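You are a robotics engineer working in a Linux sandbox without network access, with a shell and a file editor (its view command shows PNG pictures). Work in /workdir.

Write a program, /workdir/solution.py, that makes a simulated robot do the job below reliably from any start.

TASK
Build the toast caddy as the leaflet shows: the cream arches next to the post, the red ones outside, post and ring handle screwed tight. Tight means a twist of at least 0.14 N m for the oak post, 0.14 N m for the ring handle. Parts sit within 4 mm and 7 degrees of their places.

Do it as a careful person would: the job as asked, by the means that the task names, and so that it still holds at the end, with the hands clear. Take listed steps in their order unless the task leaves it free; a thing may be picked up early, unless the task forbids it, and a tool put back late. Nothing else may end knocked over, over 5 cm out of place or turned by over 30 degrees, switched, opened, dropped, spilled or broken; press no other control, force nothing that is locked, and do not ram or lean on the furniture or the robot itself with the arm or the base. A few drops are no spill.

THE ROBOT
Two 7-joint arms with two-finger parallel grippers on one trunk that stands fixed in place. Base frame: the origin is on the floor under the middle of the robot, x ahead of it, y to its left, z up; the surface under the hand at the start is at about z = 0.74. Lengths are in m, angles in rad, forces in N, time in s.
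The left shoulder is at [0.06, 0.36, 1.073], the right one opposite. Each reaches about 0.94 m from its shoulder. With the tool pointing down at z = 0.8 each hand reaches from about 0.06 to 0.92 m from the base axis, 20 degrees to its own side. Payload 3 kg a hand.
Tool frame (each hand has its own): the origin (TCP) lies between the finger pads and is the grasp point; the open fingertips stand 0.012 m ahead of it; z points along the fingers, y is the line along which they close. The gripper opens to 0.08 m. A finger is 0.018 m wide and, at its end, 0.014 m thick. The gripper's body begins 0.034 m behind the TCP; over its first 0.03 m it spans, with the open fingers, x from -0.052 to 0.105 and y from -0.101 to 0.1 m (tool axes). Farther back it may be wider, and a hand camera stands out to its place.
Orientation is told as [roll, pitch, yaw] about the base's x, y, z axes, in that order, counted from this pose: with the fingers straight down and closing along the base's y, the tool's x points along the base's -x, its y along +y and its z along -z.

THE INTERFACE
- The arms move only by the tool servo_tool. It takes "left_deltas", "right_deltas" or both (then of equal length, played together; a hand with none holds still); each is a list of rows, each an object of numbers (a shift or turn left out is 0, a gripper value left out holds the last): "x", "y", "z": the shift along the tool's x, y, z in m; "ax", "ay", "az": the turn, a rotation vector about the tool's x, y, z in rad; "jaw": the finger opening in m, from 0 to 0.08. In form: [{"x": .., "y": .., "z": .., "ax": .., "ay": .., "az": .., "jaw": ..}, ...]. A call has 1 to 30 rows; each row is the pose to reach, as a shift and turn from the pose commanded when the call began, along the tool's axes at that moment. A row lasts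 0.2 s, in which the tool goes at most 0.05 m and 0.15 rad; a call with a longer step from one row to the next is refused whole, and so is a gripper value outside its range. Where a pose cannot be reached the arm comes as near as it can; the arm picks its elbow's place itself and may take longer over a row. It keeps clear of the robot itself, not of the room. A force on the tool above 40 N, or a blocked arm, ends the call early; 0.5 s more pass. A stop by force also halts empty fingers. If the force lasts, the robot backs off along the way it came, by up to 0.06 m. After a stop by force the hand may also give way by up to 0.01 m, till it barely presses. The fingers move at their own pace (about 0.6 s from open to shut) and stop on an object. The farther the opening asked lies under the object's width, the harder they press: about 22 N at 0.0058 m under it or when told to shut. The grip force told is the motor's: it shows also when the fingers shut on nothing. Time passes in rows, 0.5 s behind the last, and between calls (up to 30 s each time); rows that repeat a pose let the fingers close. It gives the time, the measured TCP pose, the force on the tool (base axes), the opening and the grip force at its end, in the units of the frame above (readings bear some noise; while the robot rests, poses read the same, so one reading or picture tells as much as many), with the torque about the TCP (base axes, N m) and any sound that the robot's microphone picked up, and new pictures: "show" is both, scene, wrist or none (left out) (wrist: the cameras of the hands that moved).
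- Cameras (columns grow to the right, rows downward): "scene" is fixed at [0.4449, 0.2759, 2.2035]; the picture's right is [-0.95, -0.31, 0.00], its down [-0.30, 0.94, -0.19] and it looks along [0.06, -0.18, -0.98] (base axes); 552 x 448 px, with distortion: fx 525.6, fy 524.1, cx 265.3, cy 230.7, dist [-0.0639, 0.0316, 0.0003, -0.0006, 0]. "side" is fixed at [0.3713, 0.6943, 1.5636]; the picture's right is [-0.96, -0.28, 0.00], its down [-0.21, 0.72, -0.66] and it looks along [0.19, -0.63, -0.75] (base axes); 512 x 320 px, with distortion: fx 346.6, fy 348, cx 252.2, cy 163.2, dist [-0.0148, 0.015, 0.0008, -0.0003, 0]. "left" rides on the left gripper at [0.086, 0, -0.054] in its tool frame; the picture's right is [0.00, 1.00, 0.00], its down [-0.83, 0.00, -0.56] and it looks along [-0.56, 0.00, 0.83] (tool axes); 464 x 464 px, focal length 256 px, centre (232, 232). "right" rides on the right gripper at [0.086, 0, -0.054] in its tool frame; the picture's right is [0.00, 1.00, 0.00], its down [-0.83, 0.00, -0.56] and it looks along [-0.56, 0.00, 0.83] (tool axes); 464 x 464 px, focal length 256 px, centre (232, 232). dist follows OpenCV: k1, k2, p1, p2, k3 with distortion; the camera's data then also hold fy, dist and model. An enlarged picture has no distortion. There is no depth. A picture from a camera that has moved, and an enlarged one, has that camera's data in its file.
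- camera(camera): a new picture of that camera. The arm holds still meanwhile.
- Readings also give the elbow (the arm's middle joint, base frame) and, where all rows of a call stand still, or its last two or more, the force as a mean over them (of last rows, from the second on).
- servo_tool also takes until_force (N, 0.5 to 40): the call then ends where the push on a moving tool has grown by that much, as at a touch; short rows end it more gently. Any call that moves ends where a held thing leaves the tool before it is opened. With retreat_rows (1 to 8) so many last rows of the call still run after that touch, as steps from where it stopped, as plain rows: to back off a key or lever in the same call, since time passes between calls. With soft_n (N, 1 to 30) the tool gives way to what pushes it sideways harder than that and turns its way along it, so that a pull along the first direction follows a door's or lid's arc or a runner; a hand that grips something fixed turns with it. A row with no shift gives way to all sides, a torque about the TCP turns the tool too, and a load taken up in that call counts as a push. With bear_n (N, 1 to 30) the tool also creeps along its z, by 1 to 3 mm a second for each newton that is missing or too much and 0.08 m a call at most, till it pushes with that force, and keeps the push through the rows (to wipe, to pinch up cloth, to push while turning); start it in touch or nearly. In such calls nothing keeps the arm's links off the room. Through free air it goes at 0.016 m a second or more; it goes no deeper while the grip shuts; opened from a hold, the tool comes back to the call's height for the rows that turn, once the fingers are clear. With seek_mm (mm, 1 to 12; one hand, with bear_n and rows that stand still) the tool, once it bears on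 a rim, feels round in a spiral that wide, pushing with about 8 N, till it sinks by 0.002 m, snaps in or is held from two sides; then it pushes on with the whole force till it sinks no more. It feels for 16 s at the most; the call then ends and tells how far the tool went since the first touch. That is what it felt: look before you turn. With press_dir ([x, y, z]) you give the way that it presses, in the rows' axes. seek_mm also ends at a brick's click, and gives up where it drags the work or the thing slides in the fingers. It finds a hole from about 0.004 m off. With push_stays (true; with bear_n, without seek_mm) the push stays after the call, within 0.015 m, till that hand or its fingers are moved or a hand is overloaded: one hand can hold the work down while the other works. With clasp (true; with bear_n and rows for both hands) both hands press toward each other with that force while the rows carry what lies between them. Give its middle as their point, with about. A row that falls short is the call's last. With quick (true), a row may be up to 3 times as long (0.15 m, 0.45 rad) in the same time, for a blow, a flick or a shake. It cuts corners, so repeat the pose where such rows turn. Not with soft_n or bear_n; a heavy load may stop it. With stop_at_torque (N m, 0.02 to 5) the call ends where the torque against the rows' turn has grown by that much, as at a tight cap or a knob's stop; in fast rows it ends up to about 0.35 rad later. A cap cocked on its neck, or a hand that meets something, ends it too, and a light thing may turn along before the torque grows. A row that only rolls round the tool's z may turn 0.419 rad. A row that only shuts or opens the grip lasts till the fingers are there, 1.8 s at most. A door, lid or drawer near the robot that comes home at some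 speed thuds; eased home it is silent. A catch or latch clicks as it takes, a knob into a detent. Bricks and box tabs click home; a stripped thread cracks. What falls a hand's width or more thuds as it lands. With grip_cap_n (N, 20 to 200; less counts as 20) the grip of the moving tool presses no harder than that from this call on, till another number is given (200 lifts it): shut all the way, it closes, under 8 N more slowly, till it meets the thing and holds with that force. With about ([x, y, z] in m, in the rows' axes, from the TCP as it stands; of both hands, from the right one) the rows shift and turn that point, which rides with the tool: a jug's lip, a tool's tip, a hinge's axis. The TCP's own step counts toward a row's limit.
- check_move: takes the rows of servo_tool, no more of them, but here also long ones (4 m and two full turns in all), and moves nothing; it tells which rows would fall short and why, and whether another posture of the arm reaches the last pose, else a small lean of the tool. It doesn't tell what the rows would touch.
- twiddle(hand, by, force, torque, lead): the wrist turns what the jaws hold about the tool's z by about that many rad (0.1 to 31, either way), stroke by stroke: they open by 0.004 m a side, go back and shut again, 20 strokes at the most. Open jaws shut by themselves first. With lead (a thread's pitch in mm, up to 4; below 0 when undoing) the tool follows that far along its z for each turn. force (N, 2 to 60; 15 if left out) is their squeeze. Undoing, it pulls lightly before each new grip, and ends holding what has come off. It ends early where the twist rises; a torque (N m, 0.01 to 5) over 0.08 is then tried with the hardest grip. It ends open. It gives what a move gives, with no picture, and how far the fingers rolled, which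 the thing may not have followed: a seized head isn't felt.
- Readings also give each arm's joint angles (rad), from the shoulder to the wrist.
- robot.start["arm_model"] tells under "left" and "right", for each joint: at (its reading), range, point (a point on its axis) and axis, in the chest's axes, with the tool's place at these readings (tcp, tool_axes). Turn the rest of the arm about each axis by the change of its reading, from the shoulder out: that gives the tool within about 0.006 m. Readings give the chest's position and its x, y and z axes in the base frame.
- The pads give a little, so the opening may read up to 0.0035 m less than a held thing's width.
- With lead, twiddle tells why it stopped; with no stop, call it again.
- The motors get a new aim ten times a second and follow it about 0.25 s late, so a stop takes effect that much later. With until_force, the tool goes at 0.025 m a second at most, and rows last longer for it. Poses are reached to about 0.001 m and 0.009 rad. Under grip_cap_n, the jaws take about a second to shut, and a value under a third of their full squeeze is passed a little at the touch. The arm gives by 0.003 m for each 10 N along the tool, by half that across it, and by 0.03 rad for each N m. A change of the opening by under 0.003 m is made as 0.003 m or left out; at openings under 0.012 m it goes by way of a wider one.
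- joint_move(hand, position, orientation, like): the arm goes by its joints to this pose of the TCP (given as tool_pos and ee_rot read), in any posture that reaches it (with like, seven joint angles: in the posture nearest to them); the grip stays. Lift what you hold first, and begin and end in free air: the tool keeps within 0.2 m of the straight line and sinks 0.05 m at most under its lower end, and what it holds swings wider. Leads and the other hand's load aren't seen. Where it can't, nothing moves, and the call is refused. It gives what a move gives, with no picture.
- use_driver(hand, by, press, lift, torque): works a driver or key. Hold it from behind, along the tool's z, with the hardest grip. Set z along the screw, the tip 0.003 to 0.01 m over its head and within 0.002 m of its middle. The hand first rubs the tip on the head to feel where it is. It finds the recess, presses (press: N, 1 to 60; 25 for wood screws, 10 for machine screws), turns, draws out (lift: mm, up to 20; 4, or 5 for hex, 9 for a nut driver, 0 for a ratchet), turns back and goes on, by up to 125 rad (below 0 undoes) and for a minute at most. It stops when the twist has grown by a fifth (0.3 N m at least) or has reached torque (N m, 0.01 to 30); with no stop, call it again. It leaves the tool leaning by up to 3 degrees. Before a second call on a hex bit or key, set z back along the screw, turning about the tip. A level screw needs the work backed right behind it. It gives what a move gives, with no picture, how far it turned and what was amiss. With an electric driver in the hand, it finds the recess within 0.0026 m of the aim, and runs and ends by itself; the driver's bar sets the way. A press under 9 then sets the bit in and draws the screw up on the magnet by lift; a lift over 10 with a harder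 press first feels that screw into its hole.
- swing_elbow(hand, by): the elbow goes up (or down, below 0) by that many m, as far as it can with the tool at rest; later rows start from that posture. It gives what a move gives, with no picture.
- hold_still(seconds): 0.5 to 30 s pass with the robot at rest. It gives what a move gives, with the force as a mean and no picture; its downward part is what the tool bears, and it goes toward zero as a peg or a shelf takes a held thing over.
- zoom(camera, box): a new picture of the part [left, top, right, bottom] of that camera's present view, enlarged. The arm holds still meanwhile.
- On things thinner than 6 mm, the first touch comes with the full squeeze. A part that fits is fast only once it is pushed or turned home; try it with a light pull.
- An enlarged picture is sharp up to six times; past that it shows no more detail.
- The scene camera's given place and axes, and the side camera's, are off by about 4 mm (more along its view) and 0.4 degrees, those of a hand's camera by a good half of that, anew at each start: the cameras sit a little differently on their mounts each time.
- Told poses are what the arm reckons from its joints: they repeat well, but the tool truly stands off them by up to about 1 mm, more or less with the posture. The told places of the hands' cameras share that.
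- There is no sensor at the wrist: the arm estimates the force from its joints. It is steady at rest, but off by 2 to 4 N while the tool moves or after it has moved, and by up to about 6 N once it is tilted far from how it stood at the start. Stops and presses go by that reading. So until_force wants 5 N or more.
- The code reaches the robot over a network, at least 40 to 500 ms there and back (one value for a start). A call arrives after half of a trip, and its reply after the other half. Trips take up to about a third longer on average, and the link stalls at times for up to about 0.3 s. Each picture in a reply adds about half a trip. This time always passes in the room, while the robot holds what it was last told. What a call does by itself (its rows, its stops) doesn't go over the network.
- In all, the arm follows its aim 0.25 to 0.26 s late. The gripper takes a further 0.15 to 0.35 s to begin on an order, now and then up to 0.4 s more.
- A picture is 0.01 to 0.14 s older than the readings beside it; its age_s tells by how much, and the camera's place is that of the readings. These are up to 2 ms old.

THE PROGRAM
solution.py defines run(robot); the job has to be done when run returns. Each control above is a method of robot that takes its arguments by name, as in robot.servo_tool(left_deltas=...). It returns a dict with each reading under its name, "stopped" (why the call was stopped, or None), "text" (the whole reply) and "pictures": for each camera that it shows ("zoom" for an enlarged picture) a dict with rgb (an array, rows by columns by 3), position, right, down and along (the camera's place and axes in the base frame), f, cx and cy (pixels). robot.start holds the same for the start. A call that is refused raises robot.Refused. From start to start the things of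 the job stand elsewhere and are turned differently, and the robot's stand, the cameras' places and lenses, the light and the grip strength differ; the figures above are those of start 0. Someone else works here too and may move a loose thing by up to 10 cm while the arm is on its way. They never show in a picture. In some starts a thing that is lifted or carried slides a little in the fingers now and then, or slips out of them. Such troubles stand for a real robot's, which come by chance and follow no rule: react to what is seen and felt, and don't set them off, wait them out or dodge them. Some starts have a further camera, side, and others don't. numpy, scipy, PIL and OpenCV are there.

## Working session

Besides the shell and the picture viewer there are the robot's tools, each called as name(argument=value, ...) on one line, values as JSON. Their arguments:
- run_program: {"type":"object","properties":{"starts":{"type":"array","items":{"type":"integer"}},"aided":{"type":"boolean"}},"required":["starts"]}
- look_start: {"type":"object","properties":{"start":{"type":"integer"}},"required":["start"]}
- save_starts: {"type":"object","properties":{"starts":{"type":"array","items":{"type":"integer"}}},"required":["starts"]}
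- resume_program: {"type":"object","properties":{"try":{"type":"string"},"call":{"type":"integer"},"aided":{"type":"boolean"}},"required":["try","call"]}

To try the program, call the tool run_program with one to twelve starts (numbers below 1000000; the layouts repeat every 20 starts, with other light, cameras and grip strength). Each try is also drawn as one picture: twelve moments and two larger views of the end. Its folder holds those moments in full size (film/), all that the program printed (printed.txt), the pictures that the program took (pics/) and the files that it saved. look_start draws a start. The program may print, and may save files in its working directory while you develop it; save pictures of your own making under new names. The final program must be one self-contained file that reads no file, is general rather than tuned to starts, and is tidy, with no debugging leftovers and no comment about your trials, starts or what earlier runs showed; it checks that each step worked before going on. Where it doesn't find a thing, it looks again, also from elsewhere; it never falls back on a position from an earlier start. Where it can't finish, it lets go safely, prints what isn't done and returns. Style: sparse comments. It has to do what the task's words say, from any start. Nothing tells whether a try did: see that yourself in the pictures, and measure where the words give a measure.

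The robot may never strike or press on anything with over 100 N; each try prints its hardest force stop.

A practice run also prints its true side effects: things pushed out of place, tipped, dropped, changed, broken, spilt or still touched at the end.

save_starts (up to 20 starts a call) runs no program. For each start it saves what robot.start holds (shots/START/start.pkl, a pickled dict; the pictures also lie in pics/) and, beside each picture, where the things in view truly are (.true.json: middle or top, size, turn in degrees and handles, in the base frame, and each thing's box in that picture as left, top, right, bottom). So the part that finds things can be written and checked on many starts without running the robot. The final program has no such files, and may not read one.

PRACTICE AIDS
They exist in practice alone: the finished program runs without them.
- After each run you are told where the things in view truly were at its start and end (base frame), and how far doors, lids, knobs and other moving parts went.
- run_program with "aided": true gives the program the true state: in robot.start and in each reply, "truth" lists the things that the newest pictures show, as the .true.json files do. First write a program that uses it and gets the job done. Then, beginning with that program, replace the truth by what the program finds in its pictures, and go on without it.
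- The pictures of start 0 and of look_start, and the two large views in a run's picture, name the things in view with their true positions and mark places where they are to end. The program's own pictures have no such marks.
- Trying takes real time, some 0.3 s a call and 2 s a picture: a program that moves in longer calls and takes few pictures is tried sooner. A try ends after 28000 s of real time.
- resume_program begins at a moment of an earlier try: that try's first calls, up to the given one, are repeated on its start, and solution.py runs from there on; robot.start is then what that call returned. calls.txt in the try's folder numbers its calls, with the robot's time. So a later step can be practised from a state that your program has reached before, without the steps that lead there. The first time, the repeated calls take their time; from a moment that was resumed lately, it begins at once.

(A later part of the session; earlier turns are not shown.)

```bash
cd /workdir/dev; cat p2.py
```

```text
# ---------------------------------------------------------------- shapes, as lists of convex pieces

def box(x, y, z):
    return np.array([[a, b, c] for a in x for b in y for c in z], float)


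def circle(r, z, n=32):
    a = np.arange(n) * 2 * np.pi / n
    return np.c_[r * np.cos(a), r * np.sin(a), np.full(n, z)]


def cylinder(r, z0, z1):
    return np.r_[circle(r, z0), circle(r, z1)]


def rounded(x, y, r, z):
    corner = circle(r, z, 16)
    return np.concatenate([corner[(4 * k + np.arange(5)) % 16] + [sx * (x - r), sy * (y - r), 0]
                           for k, (sx, sy) in enumerate(((1, 1), (-1, 1), (-1, -1), (1, -1)))])


def chain(sections):
    return [np.r_[a, b] for a, b in zip(sections, sections[1:])]


def arch_pieces(height):
    def section(c, s, z):
        return np.array([[a * c, y, z + b * s] for a, b in ((0.059, 0.047), (0.045, 0.033)) for y in (-0.0025, 0.0025)])
    bow = [section(np.cos(a), np.sin(a), height - 0.047) for a in np.linspace(0, np.pi, 15)]
    return chain([section(1, 0, 0), *bow, section(-1, 0, 0)])


def ring_pieces():
    tube = circle(0.0037, 0, 10) + [0.022, 0, 0]
    return chain([apply(shift(z=0.040) @ ry(a), tube) for a in np.linspace(0, 2 * np.pi, 21)])


def finger_pieces(width):
    pieces = []
    for s in (1, -1):
        def section(half, inner, outer, z):
            return box((-half, half), (s * (width / 2 + inner), s * (width / 2 + outer)), (z,))
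        pieces += chain([section(0.009, 0, 0.014, 0.012), section(0.009, 0, 0.014, -0.007)])
        pieces += chain([section(0.0105, 0.008, 0.0145, -0.007), section(0.0105, 0.012, 0.025, -0.025),
                         section(0.0105, 0.006, 0.025, -0.036)])
    return pieces


PALM = [box((-0.021, 0.021), (-0.101, 0.101), (-0.034, -0.11)), box((-0.052, -0.02), (-0.015, 0.015), (-0.04, -0.078)),
        box((0.068, 0.106), (-0.014, 0.014), (-0.034, -0.075)), box((0.03, 0.08), (-0.006, 0.006), (-0.06, -0.1)),
        cylinder(0.046, -0.1, -0.25), box((-0.06, 0.06), (-0.09, 0.09), (-0.11, -0.16))]


def moved(pieces, T):
    return [apply(T, piece) for piece in pieces]


def cloud(pieces, spacing, count=4000):
    """Points spread through convex pieces, about so far apart."""
    rng, points = np.random.default_rng(0), []
    for piece in pieces:
        corners = piece[rng.integers(len(piece), size=(count, 3))]
        inner = np.einsum("nk,nkd->nd", rng.dirichlet([0.6] * 3, count), corners)
        points.append(np.r_[piece, inner])
    points = np.concatenate(points)
    return points[np.unique(np.round(points / spacing), axis=0, return_index=True)[1]]


class Kind:
    """A sort of thing: pieces with their materials, sharp rims, and the ways in which it can lie."""

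    def __init__(self, name, pieces, materials, rests, rims=(), spins=2, sure=0.3):
        self.name, self.pieces, self.rests, self.rims, self.sure = name, pieces, rests, rims, sure
        self.spins = [rz(2 * np.pi * k / spins) for k in range(spins)]
        self.materials = [materials] * len(pieces) if isinstance(materials, str) else materials
        corners = np.concatenate(pieces)
        self.centre = (corners.min(0) + corners.max(0)) / 2
        self.radius = np.linalg.norm(corners - self.centre, axis=1).max()
        self.cloud = cloud(pieces, max(0.003, self.radius / 30))
        self.samples = {}
        for material in dict.fromkeys(self.materials):
            points = cloud([0.75 * p + 0.25 * p.mean(0) for p, m in zip(pieces, self.materials) if m == material], 0.002, 300)
            self.samples[material] = np.random.default_rng(0).permutation(points)[:40]


STANDING = [np.eye(4)]
TALL = Kind("cream arch", arch_pieces(0.095), "cream", STANDING + [rx(np.pi / 2)])
LOW = Kind("red arch", arch_pieces(0.074), "red", STANDING + [rx(np.pi / 2)])
POST = Kind("oak post", [cylinder(0.0125, 0, 0.016), cylinder(0.0125, 0.016, 0.112), cylinder(0.003, 0.112, 0.124)],
            ["brass", "wood", "steel"], STANDING + [rx(np.pi / 2)], [circle(0.0125, 0.112)], 16, 0.11)
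TRAY = Kind("crumb tray", [np.r_[rounded(0.0325, 0.0185, 0.005, 0), rounded(0.037, 0.023, 0.005, 0.015)]], "steel",
            STANDING + [rx(np.pi)], [rounded(0.037, 0.023, 0.005, 0.015)])
BUTTER, JAM = (Kind(name, [cylinder(0.026, 0, 0.04)], material, STANDING + [rx(np.pi / 2), rx(np.pi)],
                    [circle(0.0225, 0.04)], 16) for name, material in (("butter pot", "brass"), ("jam pot", "blue")))
BUTTER.samples["brass"] = np.r_[circle(0.0235, 0.018, 20), circle(0.0235, 0.034, 20)]
RING = Kind("ring handle", [cylinder(0.0125, 0, 0.016)] + ring_pieces(), "brass", [rx(1.8), rx(1.5)] + STANDING)
LEAFLET = [np.r_[box((0, 0.193), (-0.21, 0.21), (0,)), box((0.134,), (-0.21, 0.21), (0.265,))]]

# The base's frame lies on the table under the stud, x along the base.
DECK, RAIL, SEAT = 0.012, 0.030, 0.018
SLOTS, TRAY_X, POT_X = (0.040, 0.062, 0.084, 0.106), 0.073, 0.153
BASE_PIECES = [box((-0.188, 0.188), (-0.068, 0.068), (0, DECK))] + [box((-0.12, 0.12), (s * 0.039, s * 0.0645), (DECK, RAIL)) for s in (1, -1)]


def base_edges():
    """Points on the base's upper edges, and the directions from them onto the bright top faces."""
    points, inward = [], []

    def line(a, b, z, n, toward):
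        for p in np.linspace(a, b, n):
            points.append([*p, z])
            inward.append([*toward, 0])

    for sx in (1, -1):
        for sy in (1, -1):
            for x in SLOTS:
                for s in (1, -1):
                    line((sx * x + s * 0.003, sy * 0.047), (sx * x + s * 0.003, sy * 0.057), RAIL, 3, (s, 0))
                    line((sx * x - 0.001, sy * 0.052 + s * 0.0078), (sx * x + 0.001, sy * 0.052 + s * 0.0078), RAIL, 2, (0, s))
            line((sx * 0.008, sy * 0.039), (sx * 0.115, sy * 0.039), RAIL, 6, (0, sy))
            line((sx * 0.12, sy * 0.043), (sx * 0.12, sy * 0.061), RAIL, 3, (-sx, 0))
            line((sx * 0.042, sy * 0.0243), (sx * 0.104, sy * 0.0243), DECK + 0.003, 4, (0, sy))
            line((sx * TRAY_X + sy * 0.0384, -0.018), (sx * TRAY_X + sy * 0.0384, 0.018), DECK + 0.003, 4, (sy, 0))
        for r, s in ((0.0274, 1), (0.031, -1)):
            for p in circle(1, 0, 20):
                line(p[:2] * r + [sx * POT_X, 0], p[:2] * r + [sx * POT_X, 0], DECK + 0.008, 1, s * p[:2])
    return np.array(points), np.array(inward, float)


BASE_POINTS, BASE_INWARD = base_edges()


# ---------------------------------------------------------------- pictures

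# Ranges of log(red / green) and log(green / blue), with the softness of their borders.
MATERIALS = {"wood": (0.13, 0.40, 0.22, 0.62, 0.03), "cream": (-0.06, 0.125, 0.045, 0.225, 0.015),
             "red": (0.36, 3, -0.15, 0.36, 0.04), "steel": (-0.13, 0.09, -0.12, 0.085, 0.02),
             "paper": (-0.06, 0.10, -0.05, 0.16, 0.02), "brass": (-0.3, 0.7, 0.56, 4, 0.04),
             "blue": (-1.5, 0.0, -2, -0.15, 0.03), "teal": (-1, -0.22, -0.14, 0.12, 0.03)}
WOOD = np.array([0.225, 0.33])


def sample(image, uv):
    """Interpolated values at pixel positions; zero outside."""
    grid = (uv.reshape(-1, 2) - 0.5).astype(np.float32)
    count = len(grid)
    grid = np.r_[grid, np.zeros((-count % 1024, 2), np.float32)].reshape(-1, 1024, 2)
    values = cv2.remap(image, np.clip(grid, -9, 9999), None, cv2.INTER_LINEAR)
    return values.reshape(-1, *image.shape[2:])[:count].reshape(*uv.shape[:-1], *image.shape[2:])


class Sight:
    """What a camera at some pose can see."""

    def __init__(self, lens, f=256.0, middle=(232, 232), shape=(464, 464)):
        self.lens, self.f, self.middle = lens, f, np.array(middle)
        self.depth = np.full(shape, 9, np.float32)
        self.free = np.ones(shape, np.float32)
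        self.free[[0, 1, -2, -1]] = self.free[:, [0, 1, -2, -1]] = 0

    def project(self, points, lens=None):
        lens = self.lens if lens is None else lens
        local = (points - lens[:3, 3]) @ lens[:3, :3]
        return local[..., :2] / np.maximum(local[..., 2:], 0.01) * self.f + self.middle

    def scale(self, points):
        """Metres a pixel."""
        return np.maximum((points - self.lens[:3, 3]) @ self.lens[:3, 2], 0.01) / self.f

    def ground(self, uv, z):
        rays = np.c_[(uv - self.middle) / self.f, np.ones(len(uv))] @ self.lens[:3, :3].T
        return self.lens[:3, 3] + rays * ((z - self.lens[2, 3]) / np.minimum(rays[:, 2], -0.05))[:, None]

    def draw(self, pieces):
        """Depth picture of convex pieces, each at the depth of its middle."""
        image = np.full(self.free.shape, 9, np.float32)
        depths = [float((piece.mean(0) - self.lens[:3, 3]) @ self.lens[:3, 2]) for piece in pieces]
        for depth, piece in sorted(zip(depths, pieces), key=lambda item: -item[0]):
            if depth > 0.02:
                hull = cv2.convexHull(np.clip((self.project(piece) - 0.5) * 16, -1e5, 1e5).astype(np.int32))
                cv2.fillConvexPoly(image, hull, depth, shift=4)
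        return image

    def grown(self, pieces, margin):
        size = 2 * int(margin * self.f) + 1
        return cv2.erode(self.draw(pieces), np.ones((size, size), np.uint8))

    def hide(self, pieces, margin=0.008):
        self.free = self.free * (self.grown(pieces, margin) > 8)

    def cover(self, pieces, margin=0.005):
        self.depth = np.minimum(self.depth, self.grown(pieces, margin))

    def shows(self, points):
        uv = self.project(points)
        return (sample(self.free, uv) > 0.99) & (self.scale(points) * self.f < sample(self.depth, uv))


class View(Sight):
    def __init__(self, picture, arm):
        u, _, vt = np.linalg.svd(np.c_[picture["right"], picture["down"], picture["along"]])
        self.arm, self.told = arm, pose(picture["position"], u @ vt)
        super().__init__(nudged(self.told, np.zeros(3), arm.mount), picture["f"],
                         (picture["cx"], picture["cy"]), picture["rgb"].shape[:2])
        self.rgb = cv2.GaussianBlur(picture["rgb"].astype(np.float32), (0, 0), 0.7)
        log = np.log(self.rgb + 6)
        self.light = log.mean(2)
        self.tint = log[..., :2] - log[..., 1:]
        self.masks = {}
        palm = box((-0.021, 0.021), (-0.08, 0.08), (-0.033, -0.04))
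        self.hide(moved(finger_pieces(arm.width) + [palm], self.told @ inv(LENS)), 0.025)

    def mask(self, material):
        if material == "table" and material not in self.masks:
            top = cv2.erode(np.uint8(self.mask("wood") + self.mask("teal") > 0.5), np.ones((9, 9), np.uint8))
            self.masks[material] = np.zeros_like(self.light)
            if top.any():
                cv2.fillConvexPoly(self.masks[material], cv2.convexHull(cv2.findNonZero(top)), 1)
        if material not in self.masks:
            a0, a1, b0, b1, soft = MATERIALS[material]
            tint = self.tint - self.arm.cast
            inside = np.minimum(tint - [a0, b0], [a1, b1] - tint).min(2)
            self.masks[material] = np.clip(0.5 + inside / (2 * soft), 0, 1).astype(np.float32)
        return self.masks[material]


def outline(view, kind, T):
    """Points on a thing's outline (in its own frame), their outward normals in the picture, and their materials."""
    lens = inv(T) @ view.lens
    spacing = max(2.5, kind.radius / view.scale(apply(T, kind.centre)) / 14)
    points, normals, materials = [], [], []
    for piece, material in [*zip(kind.pieces, kind.materials), *((rim, "") for rim in kind.rims if lens[2, 3] > rim[0, 2] + 0.02)]:
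        uv = view.project(piece, lens)
        order = cv2.convexHull(uv.astype(np.float32), returnPoints=False)[:, 0]
        order = np.r_[order, order[0]]
        steps = np.diff(uv[order], axis=0)
        arc = np.r_[0, np.cumsum(np.linalg.norm(steps, axis=1))]
        at = np.linspace(0, arc[-1], int(np.clip(arc[-1] / spacing, 4, 200)) + 1)[:-1] + 1e-6
        k = np.clip(np.searchsorted(arc, at) - 1, 0, len(steps) - 1)
        s = ((at - arc[k]) / np.maximum(arc[k + 1] - arc[k], 1e-9))[:, None]
        points.append(piece[order[k]] * (1 - s) + piece[order[k + 1]] * s)
        normals.append(unit(steps[k] @ [[0, -1], [1, 0]]))
        materials += [material] * len(k)
    points, normals, materials = np.concatenate(points), np.concatenate(normals), np.array(materials)
    uv = view.project(points, lens)
    outer = sample(view.draw(moved(kind.pieces, T)), uv + 2 * normals) > 6
    keep = (outer | (materials == "")) & view.shows(apply(T, points))
    return points[keep], normals[keep], materials[keep]


def strongest(response, offsets, reach):
    """Place and height of each row's best peak, near ones preferred."""
    peaks = (response[:, 1:-1] >= response[:, :-2]) & (response[:, 1:-1] >= response[:, 2:])
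    k = np.argmax(response[:, 1:-1] * peaks * np.exp(-0.7 * (offsets[1:-1] / reach) ** 2), axis=1) + 1
    a, b, c = (response[np.arange(len(k)), k + d] for d in (-1, 0, 1))
    fine = np.clip(0.5 * (a - c) / np.minimum(a - 2 * b + c, -1e-9), -0.5, 0.5)
    return offsets[k] + fine * (offsets[1] - offsets[0]), b * peaks[np.arange(len(k)), k - 1]


def probe(view, world, normals, reach):
    """Pixel positions across edges, their offsets, and the reach in pixels."""
    reach = max(2.0, reach / np.median(view.scale(world)))
    offsets = np.arange(-np.ceil(reach) - 1, np.ceil(reach) + 2)
    return view.project(world)[:, None] + offsets[:, None] * normals[:, None], offsets, reach


def slope(image, uv, normals):
    along = normals @ [[0, 1.5], [-1.5, 0]]
    return sum(sample(image, uv + (normals + k * along)[:, None]) - sample(image, uv - (normals - k * along)[:, None])
               for k in (-1, 0, 1)) / 3


class Match:
    """Model points with the edge places found for them in one view."""

    def __init__(self, view, points, normals, uv, found, weight):
        self.view, self.points, self.normals, self.weight = view, points, normals, weight
        self.target = uv + found[:, None] * normals

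    def misses(self, T, lens=None):
        world = apply(T, self.points)
        return ((self.view.project(world, lens) - self.target) * self.normals).sum(1) * self.view.scale(world)


def match_thing(view, kind, T, reach):
    points, normals, materials = outline(view, kind, T)
    if len(points) < 6:
        return None
    uv, offsets, reach = probe(view, apply(T, points), normals, reach)
    response = np.sqrt(np.linalg.norm(slope(view.rgb, uv, normals), axis=2) / 60)
    for material in set(materials) - {""}:
        own, mask = materials == material, view.mask(material)
        inner, outer = (sum(sample(mask, uv[own] + s * d * normals[own, None]) for d in (1.5, 3)) / 2 for s in (-1, 1))
        response[own] *= (0.1 + 0.9 * inner) * (1 - (0.4 if material == "wood" else 0.85) * outer)
    found, strength = strongest(response * sample(view.free, uv), offsets, reach)
    return Match(view, points, normals, uv[:, len(offsets) // 2], found, np.clip(strength / 0.4, 0, 1) ** 2)


def match_base(view, T, reach):
    world = apply(T, BASE_POINTS)
    uv = view.project(world)
    keep = view.shows(world)
    if keep.sum() < 10:
        return None
    inward = BASE_INWARD[keep] @ T[:3, :3].T
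    normals = unit(view.project(world[keep] + 1e-3 * np.cross(inward, UP)) - uv[keep]) @ [[0, -1], [1, 0]]
    normals *= np.sign((normals * (view.project(world[keep] + 1e-3 * inward) - uv[keep])).sum(1))[:, None]
    uv, offsets, reach = probe(view, world[keep], normals, reach)
    response = np.maximum(slope(view.rgb.mean(2), uv, normals), 0) * sample(view.free, uv)
    response *= sample(view.mask("wood"), uv + 2.5 * normals[:, None])
    found, strength = strongest(response, offsets, reach)
    return Match(view, BASE_POINTS[keep], normals, uv[:, len(offsets) // 2], found, np.clip(strength / 25, 0, 1))


def nudged(T, centre, step):
    return T @ pose(centre + step[:3], turn(step[3:])) @ pose(-centre)


def refine(matcher, views, T, guess, centre, spread, reaches):
    """Fit a pose to edges; spread is how far each freedom (own axes) may be from the guess. Gives the share that fits."""
    D = pose(-centre) @ inv(guess) @ T @ pose(centre)
    x, spread, share = np.r_[D[:3, 3], rotvec(D[:3, :3])], np.array(spread), 0.0
    for reach in reaches:
        matches = [m for m in (matcher(v, nudged(guess, centre, x), reach) for v in views) if m]
        if not matches:
            return T, 0.0
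        pixel = np.concatenate([m.view.scale(apply(T, m.points)) for m in matches])
        noise = np.maximum(0.5 * pixel, max(reach / 5, 2e-4))
        weight = np.concatenate([m.weight * min(1, 40 / len(m.weight)) for m in matches])

        def misses(x):
            trial = nudged(guess, centre, x)
            return np.concatenate([m.misses(trial) for m in matches])

        r = misses(x)
        J = np.array([(misses(x + 1e-5 * e) - r) / 1e-5 for e in np.eye(6)]).T
        step = np.zeros(6)
        for k in range(6):
            w = weight / noise ** 2 / (1 + ((r + J @ step) / (noise * max(1.5, 5 - k))) ** 2) ** 2
            step = -np.linalg.solve((J.T * w) @ J + np.diag(spread ** -2.0), (J.T * w) @ r + x / spread ** 2)
        x = x + step
        strong = np.concatenate([m.weight for m in matches]) > 0.3
        share = np.mean(strong & (np.abs(r + J @ step) < np.maximum(1.2 * pixel, 7e-4)))
    return nudged(guess, centre, x), share


def fit_base(views, T, spread=(0.005, 0.005, 0.001, 0.002, 0.002, 0.03), reaches=(0.004, 0.002, 0.0012, 0.001)):
    return refine(match_base, views, T, T, np.zeros(3), spread, reaches)


def fit_thing(views, kind, T, spread, reaches=(0.006, 0.004, 0.002, 0.0012), guess=None, centre=None):
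    return refine(lambda view, T, reach: match_thing(view, kind, T, reach), views, T, T if guess is None else guess,
                  kind.centre if centre is None else centre, spread, reaches)


def find_base(views):
    """Correlate the base's edges with the pictures, laid flat at the height of each."""
    cell = 0.002
    xs, ys = np.arange(0.15, 1.0, cell), np.arange(-0.55, 0.55, cell)
    grid = np.stack(np.meshgrid(xs, ys, indexing="ij"), -1)
    slopes = {}
    for z in set(BASE_POINTS[:, 2]):
        total, seen = 0, 0
        for view in views:
            uv = view.project(np.dstack([grid, np.full(grid.shape[:2], TABLE + z)]))
            light = cv2.GaussianBlur(sample(view.light, uv), (0, 0), 0.6)
            free = cv2.erode(sample(view.free, uv), np.ones((5, 5), np.uint8))
            wood = cv2.dilate(sample(view.mask("wood"), uv), np.ones((3, 3), np.uint8))
            total, seen = total + np.tanh(np.array(np.gradient(light)) / 0.15) * free * wood, seen + free
        slopes[z] = (total / np.maximum(seen, 1)).astype(np.float32)
    best, pad = (0, None), 100
    for yaw in np.radians(np.arange(-90, 90, 1.5)):
        cells = np.round(apply(rz(yaw), BASE_POINTS)[:, :2] / cell).astype(int) + pad
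        score = np.zeros((len(xs) - 2 * pad, len(ys) - 2 * pad), np.float32)
        for (i, j), z, (a, b, _) in zip(cells, BASE_POINTS[:, 2], apply(rz(yaw), BASE_INWARD)):
            gx, gy = slopes[z][:, i:i + score.shape[0], j:j + score.shape[1]]
            score += np.float32(a) * gx + np.float32(b) * gy
        i, j = np.unravel_index(score.argmax(), score.shape)
        if score[i, j] > best[0]:
            best = score[i, j], shift(xs[i + pad], ys[j + pad], TABLE) @ rz(yaw)
    return fit_base(views, best[1]) if best[0] else (None, 0.0)


def calibrate(views, base):
    """Find how a hand's camera sits on its mount, from views of the base."""
    arm = views[0].arm
    fits = [fit_base([view], base, (0.005, 0.005, 0.005, 0.01, 0.01, 0.02), (0.006, 0.004, 0.002, 0.0012)) for view in views]
    matches = [match_base(view, T, 0.001) for view, (T, share) in zip(views, fits) if share > 0.3]
    spread = np.r_[[0.003] * 3, [0.005] * 3, 0.01, 0.01, 0.0007, 3e-4, 3e-4, 0.03, ([5e-4] * 3 + [1e-3] * 3) * len(matches)]

    def misses(x):
        steps = (x * spread).reshape(-1, 6)
        T, out = nudged(base, np.zeros(3), steps[1]), [x]
        for m, error in zip(matches, steps[2:]):
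            r = m.misses(T, nudged(m.view.told, np.zeros(3), steps[0] + error)) / 3e-4
            out.append(np.sign(r) * np.sqrt(0.4 * m.weight * np.log1p(r ** 2)))
        return np.concatenate(out)

    steps = (least_squares(misses, np.zeros(len(spread))).x * spread).reshape(-1, 6)
    arm.mount = steps[0]
    return nudged(base, np.zeros(3), steps[1]), len(matches)


def find_leaflet(views):
    """The tent's foot is a straight edge between paper and table, of known length."""
    rng = np.random.default_rng(0)
    along = np.linspace(-0.2, 0.2, 17)
    paper = np.c_[np.full(17, 0.002), along, np.full(17, 0.004)]
    front = paper * [-4, 1, 0]
    ends = box((0, 0.01), (-0.23, -0.222, 0.222, 0.23), (0,))

    def marks(places):
        poses = turns_about(UP, places[:, 2])
        poses[:, :3, 3] = np.c_[places[:, :2], np.full(len(places), TABLE)]
        total = 0
        for view in views:
            a, b, c = (view.project(spread_over(poses, points)) for points in (paper, front, ends))
            edge = sample(view.mask("paper"), a) * sample(view.mask("wood"), b)
            total = total + ((edge - 0.4) * sample(view.free, a) * sample(view.free, b)).sum(1)
            total = total - (sample(view.mask("paper"), c) * sample(view.free, c)).sum(1)
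        return total

    places = rng.uniform([0.55, -0.4, -0.6], [1.05, 0.4, 0.6], (30000, 3))
    for size in (1, 0.5, 0.25):
        places = places[np.argsort(-marks(places))[:20]].repeat(100, 0) + rng.normal(0, size, (2000, 3)) * [0.005, 0.03, 0.03]
    score = marks(places)
    x, y, yaw = places[score.argmax()]
    return shift(x, y, TABLE) @ rz(yaw) if score.max() > 4 else None


def turns_about(axis, angles):
    poses = np.tile(np.eye(4), (len(angles), 1, 1))
    poses[:, :3, :3] = turn(np.outer(angles, axis))
    return poses


def spread_over(poses, points):
    return points @ poses[:, :3, :3].transpose(0, 2, 1) + poses[:, None, :3, 3]


def small_patches(view, kind, material):
    """The material's mask over the table, without areas that are too broad for this kind of thing."""
    mask = view.mask(material) * view.free
    if material == "wood":
        return mask
    broad = 0.08 if kind in (TRAY, BUTTER, JAM) else 0.045
    size = int(broad * view.f / (view.lens[2, 3] - TABLE - 0.03)) | 1
    mask = mask - cv2.morphologyEx(cv2.blur(mask, (3, 3)), cv2.MORPH_OPEN, np.ones((size, size), np.uint8))
    return np.maximum(mask, 0) * view.mask("table")


def coverage(views, masks, kind, poses, strict=True):
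    """For each pose, how well the thing's inside shows its own colours."""
    score = 1.0
    for material, points in kind.samples.items():
        world, hit, seen = spread_over(poses, points), 0, 0
        for view, own in zip(views, masks):
            shown = view.shows(world)
            hit, seen = hit + (sample(own[material], view.project(world)) * shown).mean(1), seen + shown.mean(1)
        share = hit / np.maximum(seen, 0.6)
        trim = len(kind.samples) > 1 and material != "wood"
        score = score * (1 - 0.7 * (1 - np.tanh(3 * share)) * np.minimum(seen + strict, 1) if trim else share)
    return score


def proposals(view, masks, kind, rests, near, rng, tries=3000):
    """Random resting poses that put a point of the thing on a pixel of its colour."""
    for material in (m for m in kind.samples if m != "wood"):
        pixels = np.argwhere(cv2.blur(masks[material], (2, 2)) > 0.6)[:, ::-1] + 0.0
        if near is not None:
            pixels = pixels[np.linalg.norm(view.ground(pixels, near[0][2]) - near[0], axis=1) < near[1] + 1.5 * kind.radius]
        for rest in rests if len(pixels) else ():
            T = turns_about(UP, rng.uniform(-np.pi, np.pi, tries)) @ rest
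            T[:, 2, 3] = TABLE - apply(rest, kind.cloud)[:, 2].min() + rng.choice([0, 0.008], tries)
            points = np.einsum("nij,nj->ni", T[:, :3, :3], rng.choice(kind.samples[material], tries)) + T[:, :3, 3]
            T[:, :3, 3] += view.ground(rng.choice(pixels, tries), points[:, 2]) - points
            yield T


def find(views, kind, rests, count=1, near=None):
    """Poses at which things of this kind show, best first, each with a mark from 0 to 1."""
    rng = np.random.default_rng(1)
    masks = [{m: small_patches(view, kind, m) for m in kind.samples} for view in views]
    poses = [T for view, own in zip(views, masks) for T in proposals(view, own, kind, rests, near, rng)]
    if not poses:
        return []
    poses = np.concatenate(poses)
    score, found = coverage(views, masks, kind, poses), []
    for _ in range(2 * count + 2 * len(rests) + 1):
        if score.max() < 0.2:
            break
        T = poses[score.argmax()]
        score[(np.linalg.norm(poses[:, :3, 3] - T[:3, 3], axis=1) < 0.015) & (np.abs(poses[:, 2, 2] - T[2, 2]) < 0.5)] = 0
        for size in (1, 0.6, 0.4, 0.25):
            centre = apply(T, kind.centre)
            others = pose(centre) @ turns_about(UP, rng.normal(0, 0.2 * size, 200)) @ pose(-centre) @ T
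            others[:, :2, 3] += rng.normal(0, 0.08 * size * kind.radius, (200, 2))
            others[0] = T
            T = others[coverage(views, masks, kind, others).argmax()]
        T, share = fit_thing(views, kind, T, slack(kind, T), (0.008, 0.005, 0.003))
        found.append((share * coverage(views, masks, kind, T[None])[0], T))
    best = []
    for mark, T in sorted(found, key=lambda item: -item[0]):
        if all(np.linalg.norm(apply(T, kind.centre) - apply(other, kind.centre)) > 0.017 for _, other in best):
            best.append((mark, T))
    return best[:count]


def track(views, kind, guess, spread, centre=None):
    """The pose near a guess at which a thing shows best, with its mark."""
    rng, centre = np.random.default_rng(2), kind.centre if centre is None else centre
    masks = [{m: view.mask(m) for m in kind.samples} for view in views]
    best = np.zeros(6)
    for size in (1.5, 1, 0.6, 0.3):
        steps = np.r_[[best], best + rng.normal(0, size, (300, 6))]
        poses = np.tile(np.eye(4), (len(steps), 1, 1))
        poses[:, :3, :3], poses[:, :3, 3] = turn((steps * spread)[:, 3:]), centre + (steps * spread)[:, :3]
        best = steps[np.argmax(coverage(views, masks, kind, guess @ poses @ pose(-centre), False) - 0.004 * (steps ** 2).sum(1))]
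    found = []
    for start, trust in ((guess, 1.15), (nudged(guess, centre, best * spread), 1)):
        T, share = fit_thing(views, kind, start, spread, (0.005, 0.003, 0.002, 0.001, 0.001), guess, centre)
        mark = share * coverage(views, masks, kind, T[None], False)[0]
        found.append((trust * mark * share, mark, T))
    return max(found, key=lambda item: item[0])[1:]


def slack(kind, T):
    """How loosely a resting thing's guess is held in a fit, along and about its own axes."""
    upright = np.abs(T[2, :3]) > 0.8
    held_up = kind in (TALL, LOW, POST) and T[2, 2] > 0.9
    spin = 0.05 if held_up else 0.2
    return np.r_[np.where(upright, 0.003, 0.007), np.where(upright, spin, 0.02 if held_up else 0.12)]
```

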